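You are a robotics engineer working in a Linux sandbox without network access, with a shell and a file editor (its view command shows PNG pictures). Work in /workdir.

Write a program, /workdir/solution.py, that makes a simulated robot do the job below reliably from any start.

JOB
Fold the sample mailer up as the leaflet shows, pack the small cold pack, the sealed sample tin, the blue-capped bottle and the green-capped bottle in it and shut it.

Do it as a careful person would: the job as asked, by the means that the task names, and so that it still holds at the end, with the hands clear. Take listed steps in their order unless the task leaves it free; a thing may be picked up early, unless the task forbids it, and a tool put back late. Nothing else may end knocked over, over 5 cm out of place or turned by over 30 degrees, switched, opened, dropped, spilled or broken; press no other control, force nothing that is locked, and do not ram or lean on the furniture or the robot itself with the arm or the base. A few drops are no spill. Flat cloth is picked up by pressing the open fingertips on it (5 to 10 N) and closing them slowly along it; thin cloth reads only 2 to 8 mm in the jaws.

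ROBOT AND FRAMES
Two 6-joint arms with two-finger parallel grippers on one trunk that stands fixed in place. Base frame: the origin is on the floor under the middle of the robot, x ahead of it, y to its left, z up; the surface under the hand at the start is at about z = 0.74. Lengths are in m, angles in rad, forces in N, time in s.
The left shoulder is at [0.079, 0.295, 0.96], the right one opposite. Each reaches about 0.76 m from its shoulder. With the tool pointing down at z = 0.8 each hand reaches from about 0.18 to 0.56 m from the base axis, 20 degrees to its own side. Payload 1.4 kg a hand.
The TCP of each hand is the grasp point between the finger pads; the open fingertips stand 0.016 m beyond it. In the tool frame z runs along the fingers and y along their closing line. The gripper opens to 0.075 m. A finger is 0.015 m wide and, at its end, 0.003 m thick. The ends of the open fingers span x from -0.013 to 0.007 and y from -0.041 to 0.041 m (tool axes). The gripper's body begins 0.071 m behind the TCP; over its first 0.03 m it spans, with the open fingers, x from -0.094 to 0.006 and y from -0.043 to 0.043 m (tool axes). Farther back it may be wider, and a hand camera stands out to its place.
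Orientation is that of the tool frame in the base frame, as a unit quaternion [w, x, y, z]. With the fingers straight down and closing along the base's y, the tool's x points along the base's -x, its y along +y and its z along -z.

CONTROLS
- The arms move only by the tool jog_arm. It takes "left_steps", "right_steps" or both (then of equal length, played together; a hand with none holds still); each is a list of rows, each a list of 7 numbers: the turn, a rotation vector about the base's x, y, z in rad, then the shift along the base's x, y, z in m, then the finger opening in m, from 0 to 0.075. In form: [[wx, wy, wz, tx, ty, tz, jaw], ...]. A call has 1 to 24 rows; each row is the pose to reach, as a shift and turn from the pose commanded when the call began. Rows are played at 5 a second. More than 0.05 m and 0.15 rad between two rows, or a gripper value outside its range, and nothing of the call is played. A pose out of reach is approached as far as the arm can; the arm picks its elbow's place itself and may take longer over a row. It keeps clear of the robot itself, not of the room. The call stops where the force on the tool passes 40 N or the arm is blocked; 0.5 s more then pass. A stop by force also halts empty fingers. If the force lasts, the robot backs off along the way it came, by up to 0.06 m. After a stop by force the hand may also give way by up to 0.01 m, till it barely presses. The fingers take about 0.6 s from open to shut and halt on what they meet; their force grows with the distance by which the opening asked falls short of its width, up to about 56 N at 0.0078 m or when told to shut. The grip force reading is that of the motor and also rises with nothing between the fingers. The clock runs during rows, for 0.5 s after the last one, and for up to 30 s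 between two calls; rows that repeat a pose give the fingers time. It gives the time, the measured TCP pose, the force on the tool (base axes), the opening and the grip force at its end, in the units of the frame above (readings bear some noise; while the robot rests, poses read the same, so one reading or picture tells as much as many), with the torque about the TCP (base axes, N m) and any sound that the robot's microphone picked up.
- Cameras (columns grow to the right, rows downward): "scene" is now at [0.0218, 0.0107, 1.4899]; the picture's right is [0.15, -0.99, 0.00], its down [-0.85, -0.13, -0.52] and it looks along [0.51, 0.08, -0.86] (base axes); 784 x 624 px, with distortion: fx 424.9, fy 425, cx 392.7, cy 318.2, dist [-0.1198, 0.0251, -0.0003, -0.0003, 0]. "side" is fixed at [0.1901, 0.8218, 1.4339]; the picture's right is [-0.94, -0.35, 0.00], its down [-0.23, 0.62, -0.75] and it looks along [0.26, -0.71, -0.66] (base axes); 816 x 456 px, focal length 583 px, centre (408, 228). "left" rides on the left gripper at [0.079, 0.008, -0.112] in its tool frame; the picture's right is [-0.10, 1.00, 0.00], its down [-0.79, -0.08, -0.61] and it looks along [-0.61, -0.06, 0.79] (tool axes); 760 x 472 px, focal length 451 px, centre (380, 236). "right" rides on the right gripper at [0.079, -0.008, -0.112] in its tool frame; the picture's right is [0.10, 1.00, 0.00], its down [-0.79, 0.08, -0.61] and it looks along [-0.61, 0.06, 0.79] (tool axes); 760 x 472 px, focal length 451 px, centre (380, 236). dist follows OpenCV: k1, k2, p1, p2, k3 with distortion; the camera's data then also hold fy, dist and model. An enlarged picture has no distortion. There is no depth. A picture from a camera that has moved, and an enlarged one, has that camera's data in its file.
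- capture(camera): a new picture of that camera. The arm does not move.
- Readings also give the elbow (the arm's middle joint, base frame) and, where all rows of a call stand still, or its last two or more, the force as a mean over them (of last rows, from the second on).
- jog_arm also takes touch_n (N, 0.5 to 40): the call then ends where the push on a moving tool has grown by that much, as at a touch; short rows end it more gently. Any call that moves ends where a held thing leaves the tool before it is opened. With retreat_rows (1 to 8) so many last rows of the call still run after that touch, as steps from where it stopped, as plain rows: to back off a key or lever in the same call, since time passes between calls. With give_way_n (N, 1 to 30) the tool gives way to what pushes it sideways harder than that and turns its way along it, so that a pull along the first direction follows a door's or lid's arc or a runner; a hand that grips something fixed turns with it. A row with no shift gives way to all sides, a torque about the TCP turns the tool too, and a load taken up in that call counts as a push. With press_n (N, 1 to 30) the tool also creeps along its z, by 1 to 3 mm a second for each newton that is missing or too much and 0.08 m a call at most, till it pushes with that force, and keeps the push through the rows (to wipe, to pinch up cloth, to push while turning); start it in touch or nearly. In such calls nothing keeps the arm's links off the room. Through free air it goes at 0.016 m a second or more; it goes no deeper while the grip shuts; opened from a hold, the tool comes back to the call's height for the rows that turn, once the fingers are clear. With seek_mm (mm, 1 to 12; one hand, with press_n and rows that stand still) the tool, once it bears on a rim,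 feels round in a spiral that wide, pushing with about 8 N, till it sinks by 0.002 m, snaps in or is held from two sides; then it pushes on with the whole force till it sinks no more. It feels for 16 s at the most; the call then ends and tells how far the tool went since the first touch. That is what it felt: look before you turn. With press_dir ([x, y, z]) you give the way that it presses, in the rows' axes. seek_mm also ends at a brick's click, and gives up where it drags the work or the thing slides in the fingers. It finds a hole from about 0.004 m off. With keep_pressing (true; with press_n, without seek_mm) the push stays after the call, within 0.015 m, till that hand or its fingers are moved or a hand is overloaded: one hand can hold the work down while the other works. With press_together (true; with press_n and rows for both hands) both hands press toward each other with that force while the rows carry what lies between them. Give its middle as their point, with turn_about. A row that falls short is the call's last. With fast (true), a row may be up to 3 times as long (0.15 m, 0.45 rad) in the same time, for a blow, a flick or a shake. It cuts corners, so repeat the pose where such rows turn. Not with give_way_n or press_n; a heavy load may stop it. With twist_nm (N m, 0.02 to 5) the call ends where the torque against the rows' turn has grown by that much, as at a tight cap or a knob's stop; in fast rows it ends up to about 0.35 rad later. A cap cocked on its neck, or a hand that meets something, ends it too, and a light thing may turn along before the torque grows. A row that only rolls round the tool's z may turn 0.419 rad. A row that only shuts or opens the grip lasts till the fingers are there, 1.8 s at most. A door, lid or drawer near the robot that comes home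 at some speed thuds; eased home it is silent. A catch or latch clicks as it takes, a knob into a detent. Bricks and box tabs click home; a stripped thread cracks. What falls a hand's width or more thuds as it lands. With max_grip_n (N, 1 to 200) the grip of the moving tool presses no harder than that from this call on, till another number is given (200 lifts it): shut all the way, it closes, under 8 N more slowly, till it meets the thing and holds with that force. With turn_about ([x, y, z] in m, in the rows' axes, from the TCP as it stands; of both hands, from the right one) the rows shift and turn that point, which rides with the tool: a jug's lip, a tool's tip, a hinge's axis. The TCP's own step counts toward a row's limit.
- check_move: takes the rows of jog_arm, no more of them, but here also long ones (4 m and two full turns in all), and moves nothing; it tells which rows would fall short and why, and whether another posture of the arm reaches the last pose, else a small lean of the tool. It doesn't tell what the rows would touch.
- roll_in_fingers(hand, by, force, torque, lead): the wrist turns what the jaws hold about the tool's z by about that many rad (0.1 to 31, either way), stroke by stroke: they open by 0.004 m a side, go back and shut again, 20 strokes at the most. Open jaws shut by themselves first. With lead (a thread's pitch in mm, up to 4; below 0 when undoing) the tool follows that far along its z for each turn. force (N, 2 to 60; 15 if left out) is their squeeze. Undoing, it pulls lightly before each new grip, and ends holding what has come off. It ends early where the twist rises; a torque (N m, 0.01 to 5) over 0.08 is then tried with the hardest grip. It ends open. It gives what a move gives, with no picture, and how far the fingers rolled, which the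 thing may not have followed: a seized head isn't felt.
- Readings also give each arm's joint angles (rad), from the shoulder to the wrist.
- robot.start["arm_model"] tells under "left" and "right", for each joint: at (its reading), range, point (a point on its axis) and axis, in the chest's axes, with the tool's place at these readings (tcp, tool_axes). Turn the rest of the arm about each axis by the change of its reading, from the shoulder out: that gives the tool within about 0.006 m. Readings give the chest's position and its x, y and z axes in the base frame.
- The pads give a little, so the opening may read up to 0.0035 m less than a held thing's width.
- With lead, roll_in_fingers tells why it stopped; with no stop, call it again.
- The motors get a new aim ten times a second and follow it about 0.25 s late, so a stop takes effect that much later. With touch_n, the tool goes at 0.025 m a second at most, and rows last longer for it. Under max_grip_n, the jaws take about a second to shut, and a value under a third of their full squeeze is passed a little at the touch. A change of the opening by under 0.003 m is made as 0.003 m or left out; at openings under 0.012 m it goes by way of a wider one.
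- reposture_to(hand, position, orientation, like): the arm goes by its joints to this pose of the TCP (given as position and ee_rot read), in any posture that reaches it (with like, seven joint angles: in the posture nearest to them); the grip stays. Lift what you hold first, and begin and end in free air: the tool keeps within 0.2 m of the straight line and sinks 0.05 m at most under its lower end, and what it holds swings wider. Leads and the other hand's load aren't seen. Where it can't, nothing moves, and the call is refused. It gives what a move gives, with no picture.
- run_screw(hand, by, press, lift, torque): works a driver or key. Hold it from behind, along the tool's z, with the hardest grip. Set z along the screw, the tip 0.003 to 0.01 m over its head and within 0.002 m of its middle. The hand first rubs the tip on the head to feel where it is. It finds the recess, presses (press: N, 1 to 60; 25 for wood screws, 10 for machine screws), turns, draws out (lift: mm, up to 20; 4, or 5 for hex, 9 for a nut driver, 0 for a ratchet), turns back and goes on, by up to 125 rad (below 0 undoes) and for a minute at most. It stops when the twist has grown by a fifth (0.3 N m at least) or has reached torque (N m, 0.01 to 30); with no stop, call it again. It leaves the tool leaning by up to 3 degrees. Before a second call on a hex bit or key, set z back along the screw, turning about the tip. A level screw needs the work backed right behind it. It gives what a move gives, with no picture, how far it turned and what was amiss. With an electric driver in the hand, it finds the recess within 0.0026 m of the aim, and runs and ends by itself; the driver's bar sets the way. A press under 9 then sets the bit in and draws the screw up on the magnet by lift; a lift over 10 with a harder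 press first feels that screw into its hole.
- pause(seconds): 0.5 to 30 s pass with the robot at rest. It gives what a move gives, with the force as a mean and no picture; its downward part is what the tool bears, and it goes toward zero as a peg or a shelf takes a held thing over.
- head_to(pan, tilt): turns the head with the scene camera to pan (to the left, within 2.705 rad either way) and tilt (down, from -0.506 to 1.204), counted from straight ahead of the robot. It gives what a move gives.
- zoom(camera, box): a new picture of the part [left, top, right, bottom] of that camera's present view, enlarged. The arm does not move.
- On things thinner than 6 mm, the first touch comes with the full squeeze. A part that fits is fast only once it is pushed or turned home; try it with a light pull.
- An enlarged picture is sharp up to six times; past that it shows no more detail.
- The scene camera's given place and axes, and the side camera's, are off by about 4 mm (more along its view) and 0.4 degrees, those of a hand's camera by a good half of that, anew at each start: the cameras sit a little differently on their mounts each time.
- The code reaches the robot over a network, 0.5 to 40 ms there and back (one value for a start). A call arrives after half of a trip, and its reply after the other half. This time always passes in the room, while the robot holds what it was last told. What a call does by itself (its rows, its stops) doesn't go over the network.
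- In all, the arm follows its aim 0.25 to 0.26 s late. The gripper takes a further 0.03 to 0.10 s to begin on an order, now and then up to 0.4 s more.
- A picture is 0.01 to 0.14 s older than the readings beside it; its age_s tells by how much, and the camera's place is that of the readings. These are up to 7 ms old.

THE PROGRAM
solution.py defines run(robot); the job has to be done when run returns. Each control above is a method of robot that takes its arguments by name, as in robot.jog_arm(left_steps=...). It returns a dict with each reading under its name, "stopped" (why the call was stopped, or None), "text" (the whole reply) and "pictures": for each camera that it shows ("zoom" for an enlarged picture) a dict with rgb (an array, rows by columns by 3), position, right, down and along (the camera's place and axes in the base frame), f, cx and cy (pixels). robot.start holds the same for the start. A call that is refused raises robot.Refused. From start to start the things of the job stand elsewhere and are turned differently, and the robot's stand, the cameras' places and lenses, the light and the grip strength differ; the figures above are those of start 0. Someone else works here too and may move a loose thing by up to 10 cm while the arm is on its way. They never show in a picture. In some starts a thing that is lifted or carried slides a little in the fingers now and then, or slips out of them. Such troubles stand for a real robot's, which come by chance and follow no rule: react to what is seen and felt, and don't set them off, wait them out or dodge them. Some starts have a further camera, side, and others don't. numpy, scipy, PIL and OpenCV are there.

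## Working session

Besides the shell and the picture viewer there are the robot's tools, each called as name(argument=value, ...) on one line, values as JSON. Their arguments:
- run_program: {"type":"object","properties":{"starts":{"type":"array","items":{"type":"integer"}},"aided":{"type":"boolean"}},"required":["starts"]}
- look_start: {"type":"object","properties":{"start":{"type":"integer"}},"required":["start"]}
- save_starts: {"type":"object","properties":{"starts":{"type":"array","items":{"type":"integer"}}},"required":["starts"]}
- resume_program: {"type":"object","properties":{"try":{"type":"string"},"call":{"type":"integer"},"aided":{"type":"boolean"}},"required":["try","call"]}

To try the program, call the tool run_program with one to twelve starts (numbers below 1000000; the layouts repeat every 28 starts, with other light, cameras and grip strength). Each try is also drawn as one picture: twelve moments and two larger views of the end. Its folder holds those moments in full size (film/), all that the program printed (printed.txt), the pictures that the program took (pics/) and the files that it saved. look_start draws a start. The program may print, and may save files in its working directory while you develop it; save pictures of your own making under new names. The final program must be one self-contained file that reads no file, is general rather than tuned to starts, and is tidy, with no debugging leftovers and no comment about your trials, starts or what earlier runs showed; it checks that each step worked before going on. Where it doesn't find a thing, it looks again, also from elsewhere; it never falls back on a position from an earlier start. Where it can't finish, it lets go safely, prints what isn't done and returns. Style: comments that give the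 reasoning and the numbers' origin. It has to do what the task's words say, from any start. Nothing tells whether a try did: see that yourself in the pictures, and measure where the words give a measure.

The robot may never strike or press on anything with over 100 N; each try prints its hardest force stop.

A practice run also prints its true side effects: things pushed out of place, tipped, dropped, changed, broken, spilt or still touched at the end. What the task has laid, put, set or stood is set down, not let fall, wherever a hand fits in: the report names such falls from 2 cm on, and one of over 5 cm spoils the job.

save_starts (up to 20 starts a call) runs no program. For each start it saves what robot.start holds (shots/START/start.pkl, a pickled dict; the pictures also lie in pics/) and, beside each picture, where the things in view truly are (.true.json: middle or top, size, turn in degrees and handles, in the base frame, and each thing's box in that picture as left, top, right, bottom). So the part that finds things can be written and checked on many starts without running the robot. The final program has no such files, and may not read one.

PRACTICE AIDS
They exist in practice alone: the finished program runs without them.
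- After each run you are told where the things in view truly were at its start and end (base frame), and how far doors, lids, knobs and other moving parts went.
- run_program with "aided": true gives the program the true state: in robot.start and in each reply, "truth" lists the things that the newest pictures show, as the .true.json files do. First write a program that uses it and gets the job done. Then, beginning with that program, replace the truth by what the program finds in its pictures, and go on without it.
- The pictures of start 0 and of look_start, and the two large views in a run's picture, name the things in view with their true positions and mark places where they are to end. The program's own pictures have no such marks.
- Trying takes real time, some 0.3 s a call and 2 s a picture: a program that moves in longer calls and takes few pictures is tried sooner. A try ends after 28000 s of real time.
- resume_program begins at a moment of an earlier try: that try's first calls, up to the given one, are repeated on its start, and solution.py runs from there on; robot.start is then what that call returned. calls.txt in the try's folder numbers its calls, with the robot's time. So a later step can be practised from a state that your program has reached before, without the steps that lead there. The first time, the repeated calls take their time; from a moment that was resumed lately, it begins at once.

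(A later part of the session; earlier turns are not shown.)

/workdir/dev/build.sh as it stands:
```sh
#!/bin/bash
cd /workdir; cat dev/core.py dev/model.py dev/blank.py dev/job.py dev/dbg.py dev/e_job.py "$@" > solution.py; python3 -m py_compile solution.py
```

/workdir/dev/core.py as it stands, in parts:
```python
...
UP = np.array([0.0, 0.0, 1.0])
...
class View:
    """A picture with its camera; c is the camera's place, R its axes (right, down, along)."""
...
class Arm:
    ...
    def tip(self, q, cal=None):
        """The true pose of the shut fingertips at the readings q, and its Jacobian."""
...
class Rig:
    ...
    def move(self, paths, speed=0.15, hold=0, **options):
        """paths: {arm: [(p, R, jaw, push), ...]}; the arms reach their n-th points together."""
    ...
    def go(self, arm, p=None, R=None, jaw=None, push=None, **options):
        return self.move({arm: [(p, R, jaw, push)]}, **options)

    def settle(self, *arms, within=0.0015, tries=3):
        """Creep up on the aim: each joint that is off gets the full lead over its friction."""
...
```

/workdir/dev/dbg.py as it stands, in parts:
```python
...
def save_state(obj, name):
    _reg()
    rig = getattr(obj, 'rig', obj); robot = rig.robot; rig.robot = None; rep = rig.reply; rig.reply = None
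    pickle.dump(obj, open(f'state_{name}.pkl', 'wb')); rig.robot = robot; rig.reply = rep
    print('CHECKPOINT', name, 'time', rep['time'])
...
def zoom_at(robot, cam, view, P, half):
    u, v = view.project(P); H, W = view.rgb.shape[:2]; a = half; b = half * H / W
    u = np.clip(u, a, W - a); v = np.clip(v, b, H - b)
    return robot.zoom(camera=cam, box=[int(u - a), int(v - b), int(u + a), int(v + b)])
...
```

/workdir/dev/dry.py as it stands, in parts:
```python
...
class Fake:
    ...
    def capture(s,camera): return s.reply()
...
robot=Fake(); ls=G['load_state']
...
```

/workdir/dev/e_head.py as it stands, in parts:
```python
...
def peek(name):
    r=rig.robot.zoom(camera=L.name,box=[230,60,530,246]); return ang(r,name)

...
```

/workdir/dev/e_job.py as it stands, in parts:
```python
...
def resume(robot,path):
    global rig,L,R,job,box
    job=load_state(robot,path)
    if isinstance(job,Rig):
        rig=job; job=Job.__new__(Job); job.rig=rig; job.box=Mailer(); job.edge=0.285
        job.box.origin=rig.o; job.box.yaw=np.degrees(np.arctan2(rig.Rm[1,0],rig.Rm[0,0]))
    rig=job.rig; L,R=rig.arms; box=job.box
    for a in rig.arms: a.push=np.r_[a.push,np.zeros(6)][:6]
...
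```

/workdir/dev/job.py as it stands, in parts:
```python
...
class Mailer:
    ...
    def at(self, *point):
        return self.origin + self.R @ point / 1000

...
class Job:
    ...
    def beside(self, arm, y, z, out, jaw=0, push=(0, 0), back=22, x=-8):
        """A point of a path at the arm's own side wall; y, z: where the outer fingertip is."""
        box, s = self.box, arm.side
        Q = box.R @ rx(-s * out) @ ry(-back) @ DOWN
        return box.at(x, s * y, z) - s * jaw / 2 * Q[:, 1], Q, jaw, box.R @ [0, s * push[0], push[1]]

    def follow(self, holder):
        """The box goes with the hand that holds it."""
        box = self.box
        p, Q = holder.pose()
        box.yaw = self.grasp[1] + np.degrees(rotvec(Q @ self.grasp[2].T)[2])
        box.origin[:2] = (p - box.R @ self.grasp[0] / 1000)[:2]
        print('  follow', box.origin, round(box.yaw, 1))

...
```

resume_program(try="runs/056_start0", call=262, aided=true)

```text
start 0: the program ran to its end; ended at 501 s after 14 calls; force stops 0; side effects: ml box front is still touched; picture: runs/057_start0/film.png
truly, at the start (base frame, m): sample mailer middle [0.434, 0.024, 0.741], turned -102.0 degrees; small cold pack middle [0.553, -0.292, 0.749], turned -42.0 degrees; sample mailer inside top [0.438, 0.023, 0.743], turned -102.0 degrees; sealed sample tin middle [0.346, -0.294, 0.751], turned 144.0 degrees; blue-capped bottle middle [0.389, 0.423, 0.753], turned -12.0 degrees; green-capped bottle middle [0.626, 0.329, 0.753], turned -111.0 degrees; sample mailer right front ear middle [0.324, -0.079, 0.741], turned to -0.0 degrees (shut 90.0, open 0.0); sample mailer left front ear middle [0.377, 0.163, 0.741], turned to -0.0 degrees (shut 90.0, open 0.0); sample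 mailer right outer wall middle [0.405, -0.109, 0.741], turned to -0.0 degrees (shut 90.0, open 0.0); sample mailer right wall top middle [0.397, -0.144, 0.741], turned to 0.0 degrees (shut 90.0, open 0.0); sample mailer right inner wall middle [0.39, -0.179, 0.741], turned to 0.0 degrees (shut 90.0, open 0.0); sample mailer front wall middle [0.35, 0.042, 0.741], turned to 0.0 degrees (shut 90.0, open 0.0); sample mailer left wall top middle [0.47, 0.192, 0.741], turned to 0.0 degrees (shut 90.0, open 0.0); sample mailer left outer wall middle [0.463, 0.157, 0.741], turned to -0.0 degrees (shut 90.0, open 0.0); sample mailer left inner wall middle [0.478, 0.226, 0.741], turned to 0.0 degrees (shut 90.0, open 0.0); sample mailer right back ear middle [0.49, -0.115, 0.741], turned to 0.0 degrees (shut 90.0, open 0.0)
truly, at the end (base frame, m): sample mailer middle [0.43, -0.005, 0.742], turned -90.0 degrees; small cold pack middle [0.553, -0.292, 0.749], turned -42.0 degrees; sample mailer inside top [0.434, -0.005, 0.743], turned -90.0 degrees; sealed sample tin middle [0.346, -0.294, 0.751], turned 144.0 degrees; blue-capped bottle middle [0.389, 0.423, 0.753], turned -12.0 degrees; green-capped bottle middle [0.626, 0.329, 0.753], turned -111.0 degrees; sample mailer front wall middle [0.375, -0.005, 0.774], turned to 87.8 degrees (shut 90.0, open 0.0); sample mailer right front ear middle [0.358, -0.122, 0.772], turned to -42.5 degrees (shut 90.0, open 0.0); sample mailer left wall top middle [0.431, 0.095, 0.808], turned to 69.7 degrees (shut 90.0, open 0.0); sample mailer left lid wing middle [0.51, 0.11, 0.855], turned to 0.3 degrees (shut 90.0, open 0.0); sample mailer left outer wall middle [0.431, 0.098, 0.774], turned to 89.8 degrees (shut 90.0, open 0.0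); sample mailer left inner wall middle [0.431, 0.091, 0.777], turned to 108.3 degrees (shut 90.0, open 0.0); sample mailer left front ear middle [0.4, 0.095, 0.773], turned to 89.5 degrees (shut 90.0, open 0.0); sample mailer left back ear middle [0.463, 0.094, 0.774], turned to 89.5 degrees (shut 90.0, open 0.0); sample mailer right outer wall middle [0.429, -0.141, 0.742], turned to 0.5 degrees (shut 90.0, open 0.0); sample mailer back wall middle [0.486, -0.006, 0.774], turned to 86.9 degrees (shut 90.0, open 0.0)
truly, parts that move: sample mailer right front ear turns from 90 (shut) to 0 (open) degrees: -0 at the start, -42.5 to -0 on the way, -42.5 at the end; sample mailer left front ear turns from 90 (shut) to 0 (open) degrees: -0 at the start, -0 to 90 on the way, 89.5 at the end; sample mailer right outer wall turns from 90 (shut) to 0 (open) degrees: -0 at the start, -0 to 0.8 on the way, 0.5 at the end; sample mailer right wall top turns from 90 (shut) to 0 (open) degrees: 0 at the start, 0 to 0.1 on the way, 0.1 at the end; sample mailer right inner wall turns from 90 (shut) to 0 (open) degrees: 0 at the start, 0 to 0 on the way, 0 at the end; sample mailer front wall turns from 90 (shut) to 0 (open) degrees: 0 at the start, 0 to 88.1 on the way, 87.8 at the end; sample mailer left wall top turns from 90 (shut) to 0 (open) degrees: 0 at the start, 0 to 99 on the way, 69.7 at the end; sample mailer left outer wall turns from 90 (shut) to 0 (open) degrees: -0 at the start, -0 to 90.4 on the way, 89.8 at the end
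  follow [ 0.4285 -0.0039  0.74  ] -0.2
6 [-1.5 96.6 68.5] [-0.2  1.2  7.2]
   truth  [0.43, -0.005, 0.741] y0.0 t0 BW=87 FW=88 LBE=90 LFE=90 LIW=108 LOW=90 LWT=70 RFE=-42
12 [-1.8 97.9 68.1] [ 0.2 -0.3 14.2]
   truth  [0.43, -0.005, 0.741] y0.0 t0 BW=87 FW=88 LBE=90 LFE=90 LIW=108 LOW=90 LWT=70 RFE=-42
18 [-3.8 98.8 67.7] [-1.6  0.8 20.8]
   truth  [0.43, -0.005, 0.741] y0.0 t0 BW=87 FW=88 LBE=90 LFE=90 LIW=108 LOW=90 LWT=70 RFE=-42
25 [ -8.2 102.1  61.4] [-0.4  1.  26.5]
   truth  [0.43, -0.005, 0.741] y0.0 t0 BW=87 FW=88 LBE=90 LFE=90 LIW=108 LOW=90 LWT=70 RFE=-42
   truth  [0.43, -0.005, 0.742] y0.0 t0 BW=87 FW=88 LBE=90 LFE=90 LIW=108 LOW=90 LWT=70 RFE=-42
CHECKPOINT seated time 501.4
```

```bash
cd /workdir; cat > dev/x.py <<'E'
@guard
def run(robot):
    resume(robot,'/workdir/runs/056_start0/state_rolled.pkl')
    job.follow(R)
    job.peek(cam='right')
    v=View(robot.capture(camera='right')['pictures']['right']); zoom_at(robot,'right',v,box.at(0,95,15),110)
    rig.move({L:[job.beside(L,112,90,0,0.026),job.beside(L,112,14,0,0.026)]}); rig.settle(L)
    for g in (6,12):
        L.jaw=0
        rig.go(L,hold=6,max_grip_n=g); print(g,tip(L),L.force,L.width)
        job.peek(box.at(0,100,50),half=110)
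        rig.go(L,push=-6*UP,hold=2); print(g,tip(L),L.force,L.width)
        job.peek(box.at(0,100,50),half=110)
        rig.go(L,None,None,0.026,hold=3)
        job.peek(box.at(0,100,50),half=110)
    rig.go(L,*job.beside(L,112,100,0,0.026))
    zoom_at(robot,'right',v,box.at(0,95,15),110)
    job.peek(box.at(0,100,50),half=110,update=True)
    save_state(job,'seated')
E
dev/build.sh dev/x.py && python3 dev/dry.py | grep "miss [lr]\|Error\|dry\|DRY\|FAIL"
```

```text
dry time 15 calls 11
```

resume_program(try="runs/056_start0", call=262, aided=true)

```text
start 0: the program ran to its end; ended at 504 s after 22 calls; force stops 0; side effects: ml box front is still touched; picture: runs/058_start0/film.png
truly, at the start (base frame, m): sample mailer middle [0.434, 0.024, 0.741], turned -102.0 degrees; small cold pack middle [0.553, -0.292, 0.749], turned -42.0 degrees; sample mailer inside top [0.438, 0.023, 0.743], turned -102.0 degrees; sealed sample tin middle [0.346, -0.294, 0.751], turned 144.0 degrees; blue-capped bottle middle [0.389, 0.423, 0.753], turned -12.0 degrees; green-capped bottle middle [0.626, 0.329, 0.753], turned -111.0 degrees; sample mailer right front ear middle [0.324, -0.079, 0.741], turned to -0.0 degrees (shut 90.0, open 0.0); sample mailer left front ear middle [0.377, 0.163, 0.741], turned to -0.0 degrees (shut 90.0, open 0.0); sample mailer right outer wall middle [0.405, -0.109, 0.741], turned to -0.0 degrees (shut 90.0, open 0.0); sample mailer right wall top middle [0.397, -0.144, 0.741], turned to 0.0 degrees (shut 90.0, open 0.0); sample mailer right inner wall middle [0.39, -0.179, 0.741], turned to 0.0 degrees (shut 90.0, open 0.0); sample mailer front wall middle [0.35, 0.042, 0.741], turned to 0.0 degrees (shut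 90.0, open 0.0); sample mailer left wall top middle [0.47, 0.192, 0.741], turned to 0.0 degrees (shut 90.0, open 0.0); sample mailer left outer wall middle [0.463, 0.157, 0.741], turned to -0.0 degrees (shut 90.0, open 0.0); sample mailer left inner wall middle [0.478, 0.226, 0.741], turned to 0.0 degrees (shut 90.0, open 0.0); sample mailer right back ear middle [0.49, -0.115, 0.741], turned to 0.0 degrees (shut 90.0, open 0.0)
truly, at the end (base frame, m): sample mailer middle [0.43, -0.005, 0.742], turned -90.0 degrees; sample mailer inside top [0.434, -0.005, 0.743], turned -90.0 degrees; sealed sample tin middle [0.346, -0.294, 0.751], turned 144.0 degrees; blue-capped bottle middle [0.389, 0.423, 0.753], turned -12.0 degrees; green-capped bottle middle [0.626, 0.329, 0.753], turned -111.0 degrees; sample mailer front wall middle [0.375, -0.005, 0.774], turned to 87.8 degrees (shut 90.0, open 0.0); sample mailer left wall top middle [0.431, 0.095, 0.807], turned to 78.5 degrees (shut 90.0, open 0.0); sample mailer right front ear middle [0.358, -0.122, 0.772], turned to -42.5 degrees (shut 90.0, open 0.0); sample mailer left inner wall middle [0.431, 0.091, 0.776], turned to 100.7 degrees (shut 90.0, open 0.0); sample mailer left outer wall middle [0.431, 0.098, 0.774], turned to 89.7 degrees (shut 90.0, open 0.0); sample mailer left front ear middle [0.4, 0.095, 0.773], turned to 89.5 degrees (shut 90.0, open 0.0); sample mailer left lid wing middle [0.51, 0.11, 0.854], turned to 0.3 degrees (shut 90.0, open 0.0); sample mailer left back ear middle [0.463, 0.095, 0.774], turned to 89.5 degrees (shut 90.0, open 0.0); sample mailer right outer wall middle [0.429, -0.141, 0.742], turned to 0.5 degrees (shut 90.0, open 0.0); sample mailer back wall middle [0.486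, -0.005, 0.774], turned to 86.8 degrees (shut 90.0, open 0.0); sample mailer lid middle [0.509, -0.006, 0.854], turned to -20.6 degrees (shut 90.0, open 0.0)
truly, parts that move: sample mailer right front ear turns from 90 (shut) to 0 (open) degrees: -0 at the start, -42.5 to -0 on the way, -42.5 at the end; sample mailer left front ear turns from 90 (shut) to 0 (open) degrees: -0 at the start, -0 to 89.5 on the way, 89.5 at the end; sample mailer right outer wall turns from 90 (shut) to 0 (open) degrees: -0 at the start, -0 to 0.5 on the way, 0.5 at the end; sample mailer right wall top turns from 90 (shut) to 0 (open) degrees: 0 at the start, 0 to 0.1 on the way, 0 at the end; sample mailer right inner wall turns from 90 (shut) to 0 (open) degrees: 0 at the start, 0 to 0 on the way, 0 at the end; sample mailer front wall turns from 90 (shut) to 0 (open) degrees: 0 at the start, 0 to 87.8 on the way, 87.8 at the end; sample mailer left wall top turns from 90 (shut) to 0 (open) degrees: 0 at the start, 0 to 78.5 on the way, 78.5 at the end; sample mailer left outer wall turns from 90 (shut) to 0 (open) degrees: -0 at the start, -0 to 89.9 on the way, 89.7 at the end
  follow [ 0.4285 -0.0039  0.74  ] -0.2
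   truth  [0.43, -0.005, 0.741] y0.0 t0 BW=87 FW=88 LBE=90 LFE=90 LIW=109 LOW=90 LWT=70 RFE=-42
6 [-7.7 99.3 15.4] [-1.8  0.2  1.3] 0.0092
   truth  [0.43, -0.005, 0.741] y0.0 t0 BW=87 FW=88 LBE=90 LFE=90 LIW=107 LOW=90 LWT=73 RFE=-42
6 [-8.6 99.8 15.3] [-2.2  1.1  6.9] 0.0092
   truth  [0.43, -0.005, 0.741] y0.0 t0 BW=87 FW=88 LBE=90 LFE=90 LIW=107 LOW=90 LWT=73 RFE=-42
   truth  [0.43, -0.005, 0.741] y0.0 t0 BW=87 FW=88 LBE=90 LFE=90 LIW=102 LOW=90 LWT=77 RFE=-42
12 [-7.2 99.4 12.9] [-1.5 -0.1  0.7] 0.0092
   truth  [0.43, -0.005, 0.742] y0.0 t0 BW=87 FW=88 LBE=90 LFE=90 LIW=102 LOW=90 LWT=78 RFE=-42
12 [ -8.2 100.5  12.4] [-0.7 -0.1  5.4] 0.0092
   truth  [0.43, -0.005, 0.741] y0.0 t0 BW=87 FW=88 LBE=90 LFE=90 LIW=102 LOW=90 LWT=78 RFE=-42
   truth  [0.43, -0.005, 0.742] y0.0 t0 BW=87 FW=88 LBE=90 LFE=90 LIW=101 LOW=90 LWT=78 RFE=-42
   truth  [0.43, -0.005, 0.742] y0.0 t0 BW=87 FW=88 LBE=90 LFE=90 LIW=101 LOW=90 LWT=78 lid=-21 RFE=-42
CHECKPOINT seated time 504.1
```

```bash
cd /workdir && ls dev && ls runs | tail -8 && wc -l dev/*.py
```

```text
blank.py
build.sh
core.py
dbg.py
dry.py
e_cal.py
e_head.py
e_job.py
geo.py
job.py
lib0.py
model.py
mont.py
off.py
pics.py
pnp.py
x.py
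051_start0
052_start0
053_start0
054_start0
055_start0
056_start0
057_start0
058_start0
   86 dev/blank.py
  315 dev/core.py
   25 dev/dbg.py
   48 dev/dry.py
   15 dev/e_cal.py
   52 dev/e_head.py
   31 dev/e_job.py
   72 dev/geo.py
  341 dev/job.py
   74 dev/lib0.py
   37 dev/model.py
   14 dev/mont.py
   18 dev/off.py
    9 dev/pics.py
   48 dev/pnp.py
   19 dev/x.py
 1204 total
```

```bash
cd /workdir && cat dev/core.py
```

```text
import cv2
import numpy as np
from scipy.spatial.transform import Rotation

TABLE = 0.74
BOARD = 0.003
SIDE = {'left': 1, 'right': -1}
UP = np.array([0.0, 0.0, 1.0])
DOWN = np.diag([-1.0, 1.0, -1.0])
TIP = np.array([0.0, 0.0, 0.016])


def rot(w):
    return cv2.Rodrigues(np.asarray(w, float))[0]


def rotvec(R):
    return Rotation.from_matrix(R).as_rotvec()


def rx(deg):
    return rot([np.radians(deg), 0, 0])


def ry(deg):
    return rot([0, np.radians(deg), 0])


def rz(deg):
    return rot([0, 0, np.radians(deg)])


def from_quat(q):
    return Rotation.from_quat([q[1], q[2], q[3], q[0]]).as_matrix()


def to_quat(R):
    x, y, z, w = Rotation.from_matrix(R).as_quat()
    return [float(w), float(x), float(y), float(z)]


def unit(v):
    v = np.asarray(v, float)
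    return v / np.linalg.norm(v, axis=-1, keepdims=True)


def skew(v):
    return np.array([[0, -v[2], v[1]], [v[2], 0, -v[0]], [-v[1], v[0], 0]])


def orthonormal(M):
    u, _, v = np.linalg.svd(M)
    return u @ v


class Failed(Exception):
    """A step that can't be done."""


# ---------------------------------------------------------------- cameras

class View:
    """A picture with its camera; c is the camera's place, R its axes (right, down, along)."""

    def __init__(self, pic):
        self.rgb = pic['rgb']
        self.c = np.array(pic['position'], float)
        self.R = orthonormal(np.array([pic['right'], pic['down'], pic['along']], float).T)
        self.f = np.array([pic['f'], pic.get('fy', pic['f'])])
        self.centre = np.array([pic['cx'], pic['cy']])
        self.dist = np.array(pic['dist'] if pic.get('dist') is not None else [0.0] * 5)

    def project(self, P, c=None, R=None):
        d = (np.asarray(P) - (self.c if c is None else c)) @ (self.R if R is None else R)
        u = d[..., :2] / np.maximum(d[..., 2:], 1e-3)
        if self.dist.any():
            # The tangential terms are worth under 0.2 px and are left out.
            r = np.minimum((u * u).sum(-1, keepdims=True), 2.5)
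            u = u * (1 + r * (self.dist[0] + r * (self.dist[1] + r * self.dist[4])))
        return u * self.f + self.centre

    def on_plane(self, uv, z):
        d = u = (np.asarray(uv, float) - self.centre) / self.f
        for _ in range(8):
            r = (u * u).sum(-1, keepdims=True)
            u = d / (1 + r * (self.dist[0] + r * (self.dist[1] + r * self.dist[4])))
        ray = np.concatenate([u, np.ones_like(u[..., :1])], -1) @ self.R.T
        return self.c + ray * (z - self.c[2]) / ray[..., 2:]

    def sample(self, image, uv, border=0):
        uv = (uv - 0.5).astype(np.float32)
        return cv2.remap(image, uv[..., 0], uv[..., 1], cv2.INTER_LINEAR, borderValue=border)


# ---------------------------------------------------------------- arms

JOINTS = [0, 1, 3, 4, 5, 6]
DEAD_BAND = np.array([0.0045, 0.016, 0.010, 0.008, 0.008, 0.007])
STIFFNESS = np.array([80.0, 80.0, 80.0, 10.0, 10.0, 10.0])


class Arm:
    def __init__(self, name, start):
        m = start['arm_model'][name]
        chest = np.array(start['chest position'])
        self.name, self.side = name, SIDE[name]
        self.q0 = np.array(m['at'])[JOINTS]
        self.limits = np.array(m['range'])[JOINTS]
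        self.points = np.array(m['point'])[JOINTS] + chest
        self.axes = unit(np.array(m['axis'])[JOINTS])
        self.p0 = np.array(m['tcp']) + chest
        self.R0 = orthonormal(np.array(m['tool_axes']).T)
        # joint offsets, base shift and turn, camera shift and turn, sag of joints 2-4
        self.prior = np.array([0.03] * 6 + [0.015] * 3 + [0.008] * 3 + [0.003] * 3 + [0.005] * 3 + [0.006] * 3)
        self.cal = np.zeros(21)
        self.sights = []
        self.lag = np.zeros(6)
        self.bias = np.zeros(6)
        self.jaw = 0.075
        self.read(start)
        self.cmd = self.p_read, self.R_read
        self.q_aim = self.q.copy()
        self.aim = self.pose()

    def read(self, reply):
        self.q = np.array(reply[self.name + '_joint angles'])[JOINTS]
        self.p_read = np.array(reply[self.name + '_position'])
        self.R_read = from_quat(reply[self.name + '_ee_rot'])
        self.width = reply[self.name + '_gripper_width']
        self.force = np.array(reply[self.name + '_wrist_force'])

    def chain(self, q):
        """The TCP's pose by the maker's model, and each joint's axis and point."""
        R, t = np.eye(3), np.zeros(3)
        axes, points = np.empty((6, 3)), np.empty((6, 3))
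        for i in range(6):
            axes[i], points[i] = R @ self.axes[i], R @ self.points[i] + t
            R = R @ rot(self.axes[i] * (q[i] - self.q0[i]))
            t = points[i] - R @ self.points[i]
        return R @ self.p0 + t, R @ self.R0, axes, points

    def tip(self, q, cal=None):
        """The true pose of the shut fingertips at the readings q, and its Jacobian."""
        cal = self.cal if cal is None else cal
        p, R, axes, points = self.chain(q + cal[:6])
        hand = p + R @ [-0.04, 0, -0.11]
        p = p + R @ TIP
        J = np.r_[np.cross(axes, p - points).T, axes.T]
        reach = np.cross(axes[1], [0, 0, -1.0])
        sag = J[:, 1:4] @ (cal[18:] * -10 * ((hand - points[1:4]) @ reach))
        B = rot(cal[9:12])
        p = self.points[0] + cal[6:9] + B @ (p + sag[:3] - self.points[0])
        return p, B @ rot(sag[3:]) @ R, J

    def pose(self):
        return self.tip(self.q)[:2]

    def solve(self, p, R, q=None):
        """Joint readings that put the fingertips at p, R, and by how much they miss it."""
        q = (self.q_aim if q is None else q).copy()
        low, high = self.limits[:, 0] + 0.06, self.limits[:, 1] - 0.06
        for _ in range(40):
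            x, Q, J = self.tip(q)
            e = np.r_[p - x, 0.1 * cv2.Rodrigues(R @ Q.T)[0].ravel()]
            if np.linalg.norm(e) < 1e-4:
                break
            J[3:] *= 0.1
            g = J.T @ e
            J[:, ((q <= low) & (g < 0)) | ((q >= high) & (g > 0))] = 0
            d = np.linalg.solve(J.T @ J + 2e-5 * np.eye(6), J.T @ e)
            if np.abs(d).max() < 1e-4:
                break
            q = np.clip(q + d * min(1, 0.4 / np.abs(d).max()), low, high)
        return q, np.linalg.norm(e)

    def camera(self, mount, q, cal=None):
        cal = self.cal if cal is None else cal
        p, R, _ = self.tip(q, cal)
        return p + R @ (mount[0] + cal[12:15]), R @ rot(cal[15:18]) @ mount[1]

    def mount(self, view):
        """The hand camera's stated pose in the frame of the fingertips."""
        return self.R_read.T @ (view.c - self.p_read) - TIP, self.R_read.T @ view.R

    def calibrate(self):
        def errors(cal):
            out = []
            for q, mount, c, R, root in self.sights:
                c1, R1 = self.camera(mount, q, cal)
                out.append(root @ np.r_[c1 - c, cv2.Rodrigues(R1 @ R.T)[0].ravel()])
            return np.array(out)
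        for k in range(4):
            e = errors(self.cal)
            w = 1 / np.sqrt(1 + (e * e).sum(1) / 12) if k else np.ones(len(e))
            J = np.stack([(errors(self.cal + d) - e) / 1e-5 for d in 1e-5 * np.eye(21)], -1)
            J = (J * w[:, None, None]).reshape(-1, 21)
            self.cal -= np.linalg.solve(J.T @ J + np.diag(self.prior ** -2.0),
                                        J.T @ (e * w[:, None]).ravel() + self.cal / self.prior ** 2)
        self.q_aim = self.q.copy()
        self.aim = self.pose()
        return np.linalg.norm(errors(self.cal), axis=1)

    def command(self, p, R, force=None):
        """The pose to command so that the fingertips go to p, R and push with force."""
        q, miss = self.solve(p, R)
        self.miss = max(getattr(self, 'miss', 0), miss)
        self.lag = np.clip(self.lag + 4 * (q - self.q_aim), -DEAD_BAND, DEAD_BAND)
        self.q_aim, self.aim = q, (p, R)
        q = q + self.lag + self.bias
        if force is not None:
            q = q + self.tip(self.q_aim)[2].T @ force / STIFFNESS
        return self.chain(np.clip(q, self.limits[:, 0] + 0.02, self.limits[:, 1] - 0.02))[:2]


class Rig:
    def __init__(self, robot):
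        self.robot = robot
        self.reply = robot.start
        self.left, self.right = self.arms = [Arm(n, robot.start) for n in SIDE]
        self.sounds = []
        for a in self.arms:
            a.push = np.zeros(6)

    def take(self, reply):
        self.reply = reply
        for a in self.arms:
            a.read(reply)
        for line in reply['text'].split('\n'):
            if line and not line.startswith(('left_', 'right_', 'time', 'chest', 'head', 'left joints', 'right joints', 'stops so far')):
                print('  reply:', line)
        return reply

    def pause(self, seconds=0.5):
        self.take(self.robot.pause(seconds=seconds))

    def reposture(self, arm, p, R):
        q, _ = arm.solve(p, R)
        x, Q = arm.chain(q)[:2]
        self.take(self.robot.reposture_to(hand=arm.name, position=x.tolist(), orientation=to_quat(Q)))
        arm.cmd, arm.q_aim, arm.aim = (x, Q), q, (p, R)
        arm.lag = np.clip(q - arm.q, -DEAD_BAND, DEAD_BAND)

    def move(self, paths, speed=0.15, hold=0, **options):
        """paths: {arm: [(p, R, jaw, push), ...]}; the arms reach their n-th points together."""
        rows = {a: [] for a in paths}
        for k in range(max(len(p) for p in paths.values())):
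            legs, n = {}, 1
            for a, path in paths.items():
                p, R, jaw, push = (*path[min(k, len(path) - 1)], None, None, None)[:4]
                p0, R0 = a.aim
                p = p0 if p is None else np.asarray(p, float)
                w = np.zeros(3) if R is None else rotvec(R @ R0.T)
                push = np.r_[[] if push is None else push, np.zeros(6)][:6]
                jaw = a.jaw if jaw is None else jaw
                legs[a] = p0, p - p0, R0, w, a.jaw if min(jaw, a.jaw) >= 0.012 else jaw, jaw, a.push, push
                n = max(n, np.linalg.norm(p - p0) / (0.2 * speed), np.linalg.norm(w) / 0.11,
                        np.linalg.norm(push - a.push) / 3, abs(jaw - a.jaw) / 0.0125)
            n = int(np.ceil(n - 1e-6))
            for a, (p0, d, R0, w, j0, j1, f0, f1) in legs.items():
                for t in np.arange(1, n + 1) / n:
                    rows[a].append((*a.command(p0 + t * d, rot(t * w) @ R0, f0 + t * (f1 - f0)), j0 + t * (j1 - j0)))
                a.jaw, a.push = j1, f1
        for a in rows:
            rows[a] += rows[a][-1:] * hold
            if a.miss > 0.008:
                print('  miss', a.name, round(a.miss, 3), a.q_aim.round(2))
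            a.miss = 0
        return self.play(rows, **options)

    def play(self, rows, **options):
        fine = {a: [] for a in rows}
        last = {a: a.cmd for a in rows}
        for k in range(len(next(iter(rows.values())))):
            d = {a: (rows[a][k][0] - last[a][0], rotvec(rows[a][k][1] @ last[a][1].T)) for a in rows}
            n = int(max(max(np.linalg.norm(t) / 0.049, np.linalg.norm(w) / 0.147) for t, w in d.values())) + 1
            for a, (t, w) in d.items():
                fine[a] += [(last[a][0] + t * i / n, rot(w * i / n) @ last[a][1], rows[a][k][2]) for i in range(1, n + 1)]
                last[a] = rows[a][k][:2]
        for k in range(0, len(next(iter(fine.values()))), 24):
            steps = {}
            for a, part in fine.items():
                part = part[k:k + 24]
                steps[a.name + '_steps'] = [[*rotvec(R @ a.cmd[1].T).tolist(), *(p - a.cmd[0]).tolist(),
                                             float(np.clip(jaw, 0, 0.075))] for p, R, jaw in part]
                a.cmd = part[-1][:2]
            reply = self.take(self.robot.jog_arm(**steps, **options))
            if reply['stopped'] or 'out of reach' in reply['text']:
                print('  stopped:', [(a.q.round(2), a.force) for a in rows])
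                for a in rows:
                    a.cmd, a.q_aim, a.aim, a.push = (a.p_read, a.R_read), a.q.copy(), a.pose(), np.zeros(6)
                raise Failed('the arm was stopped')

    def go(self, arm, p=None, R=None, jaw=None, push=None, **options):
        return self.move({arm: [(p, R, jaw, push)]}, **options)

    def settle(self, *arms, within=0.0015, tries=3):
        """Creep up on the aim: each joint that is off gets the full lead over its friction."""
        for _ in range(tries):
            off = [a for a in arms if np.linalg.norm(a.pose()[0] - a.aim[0]) > within]
            if not off:
                return
            for a in off:
                e = a.q_aim - a.q
                want = np.where(np.abs(e) > 0.0015, np.sign(e) * DEAD_BAND, a.lag)
                same = want * a.lag > 0.5 * DEAD_BAND ** 2
                a.bias = np.clip(a.bias + np.where(same, 0.8, 0.4) * e, -0.06, 0.06)
                a.lag = want
            self.move({a: [(None, None, None, a.push)] for a in off}, hold=1)

    def track(self, arm, path, **options):
        """Follow a path point by point and lean into what holds the hand back."""
        for point in path:
            self.move({arm: [point]}, **options)
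            arm.bias = np.clip(arm.bias + 0.6 * (arm.q_aim - arm.q), -0.06, 0.06)
            if getattr(self, 'watch', None): self.watch(arm)
```

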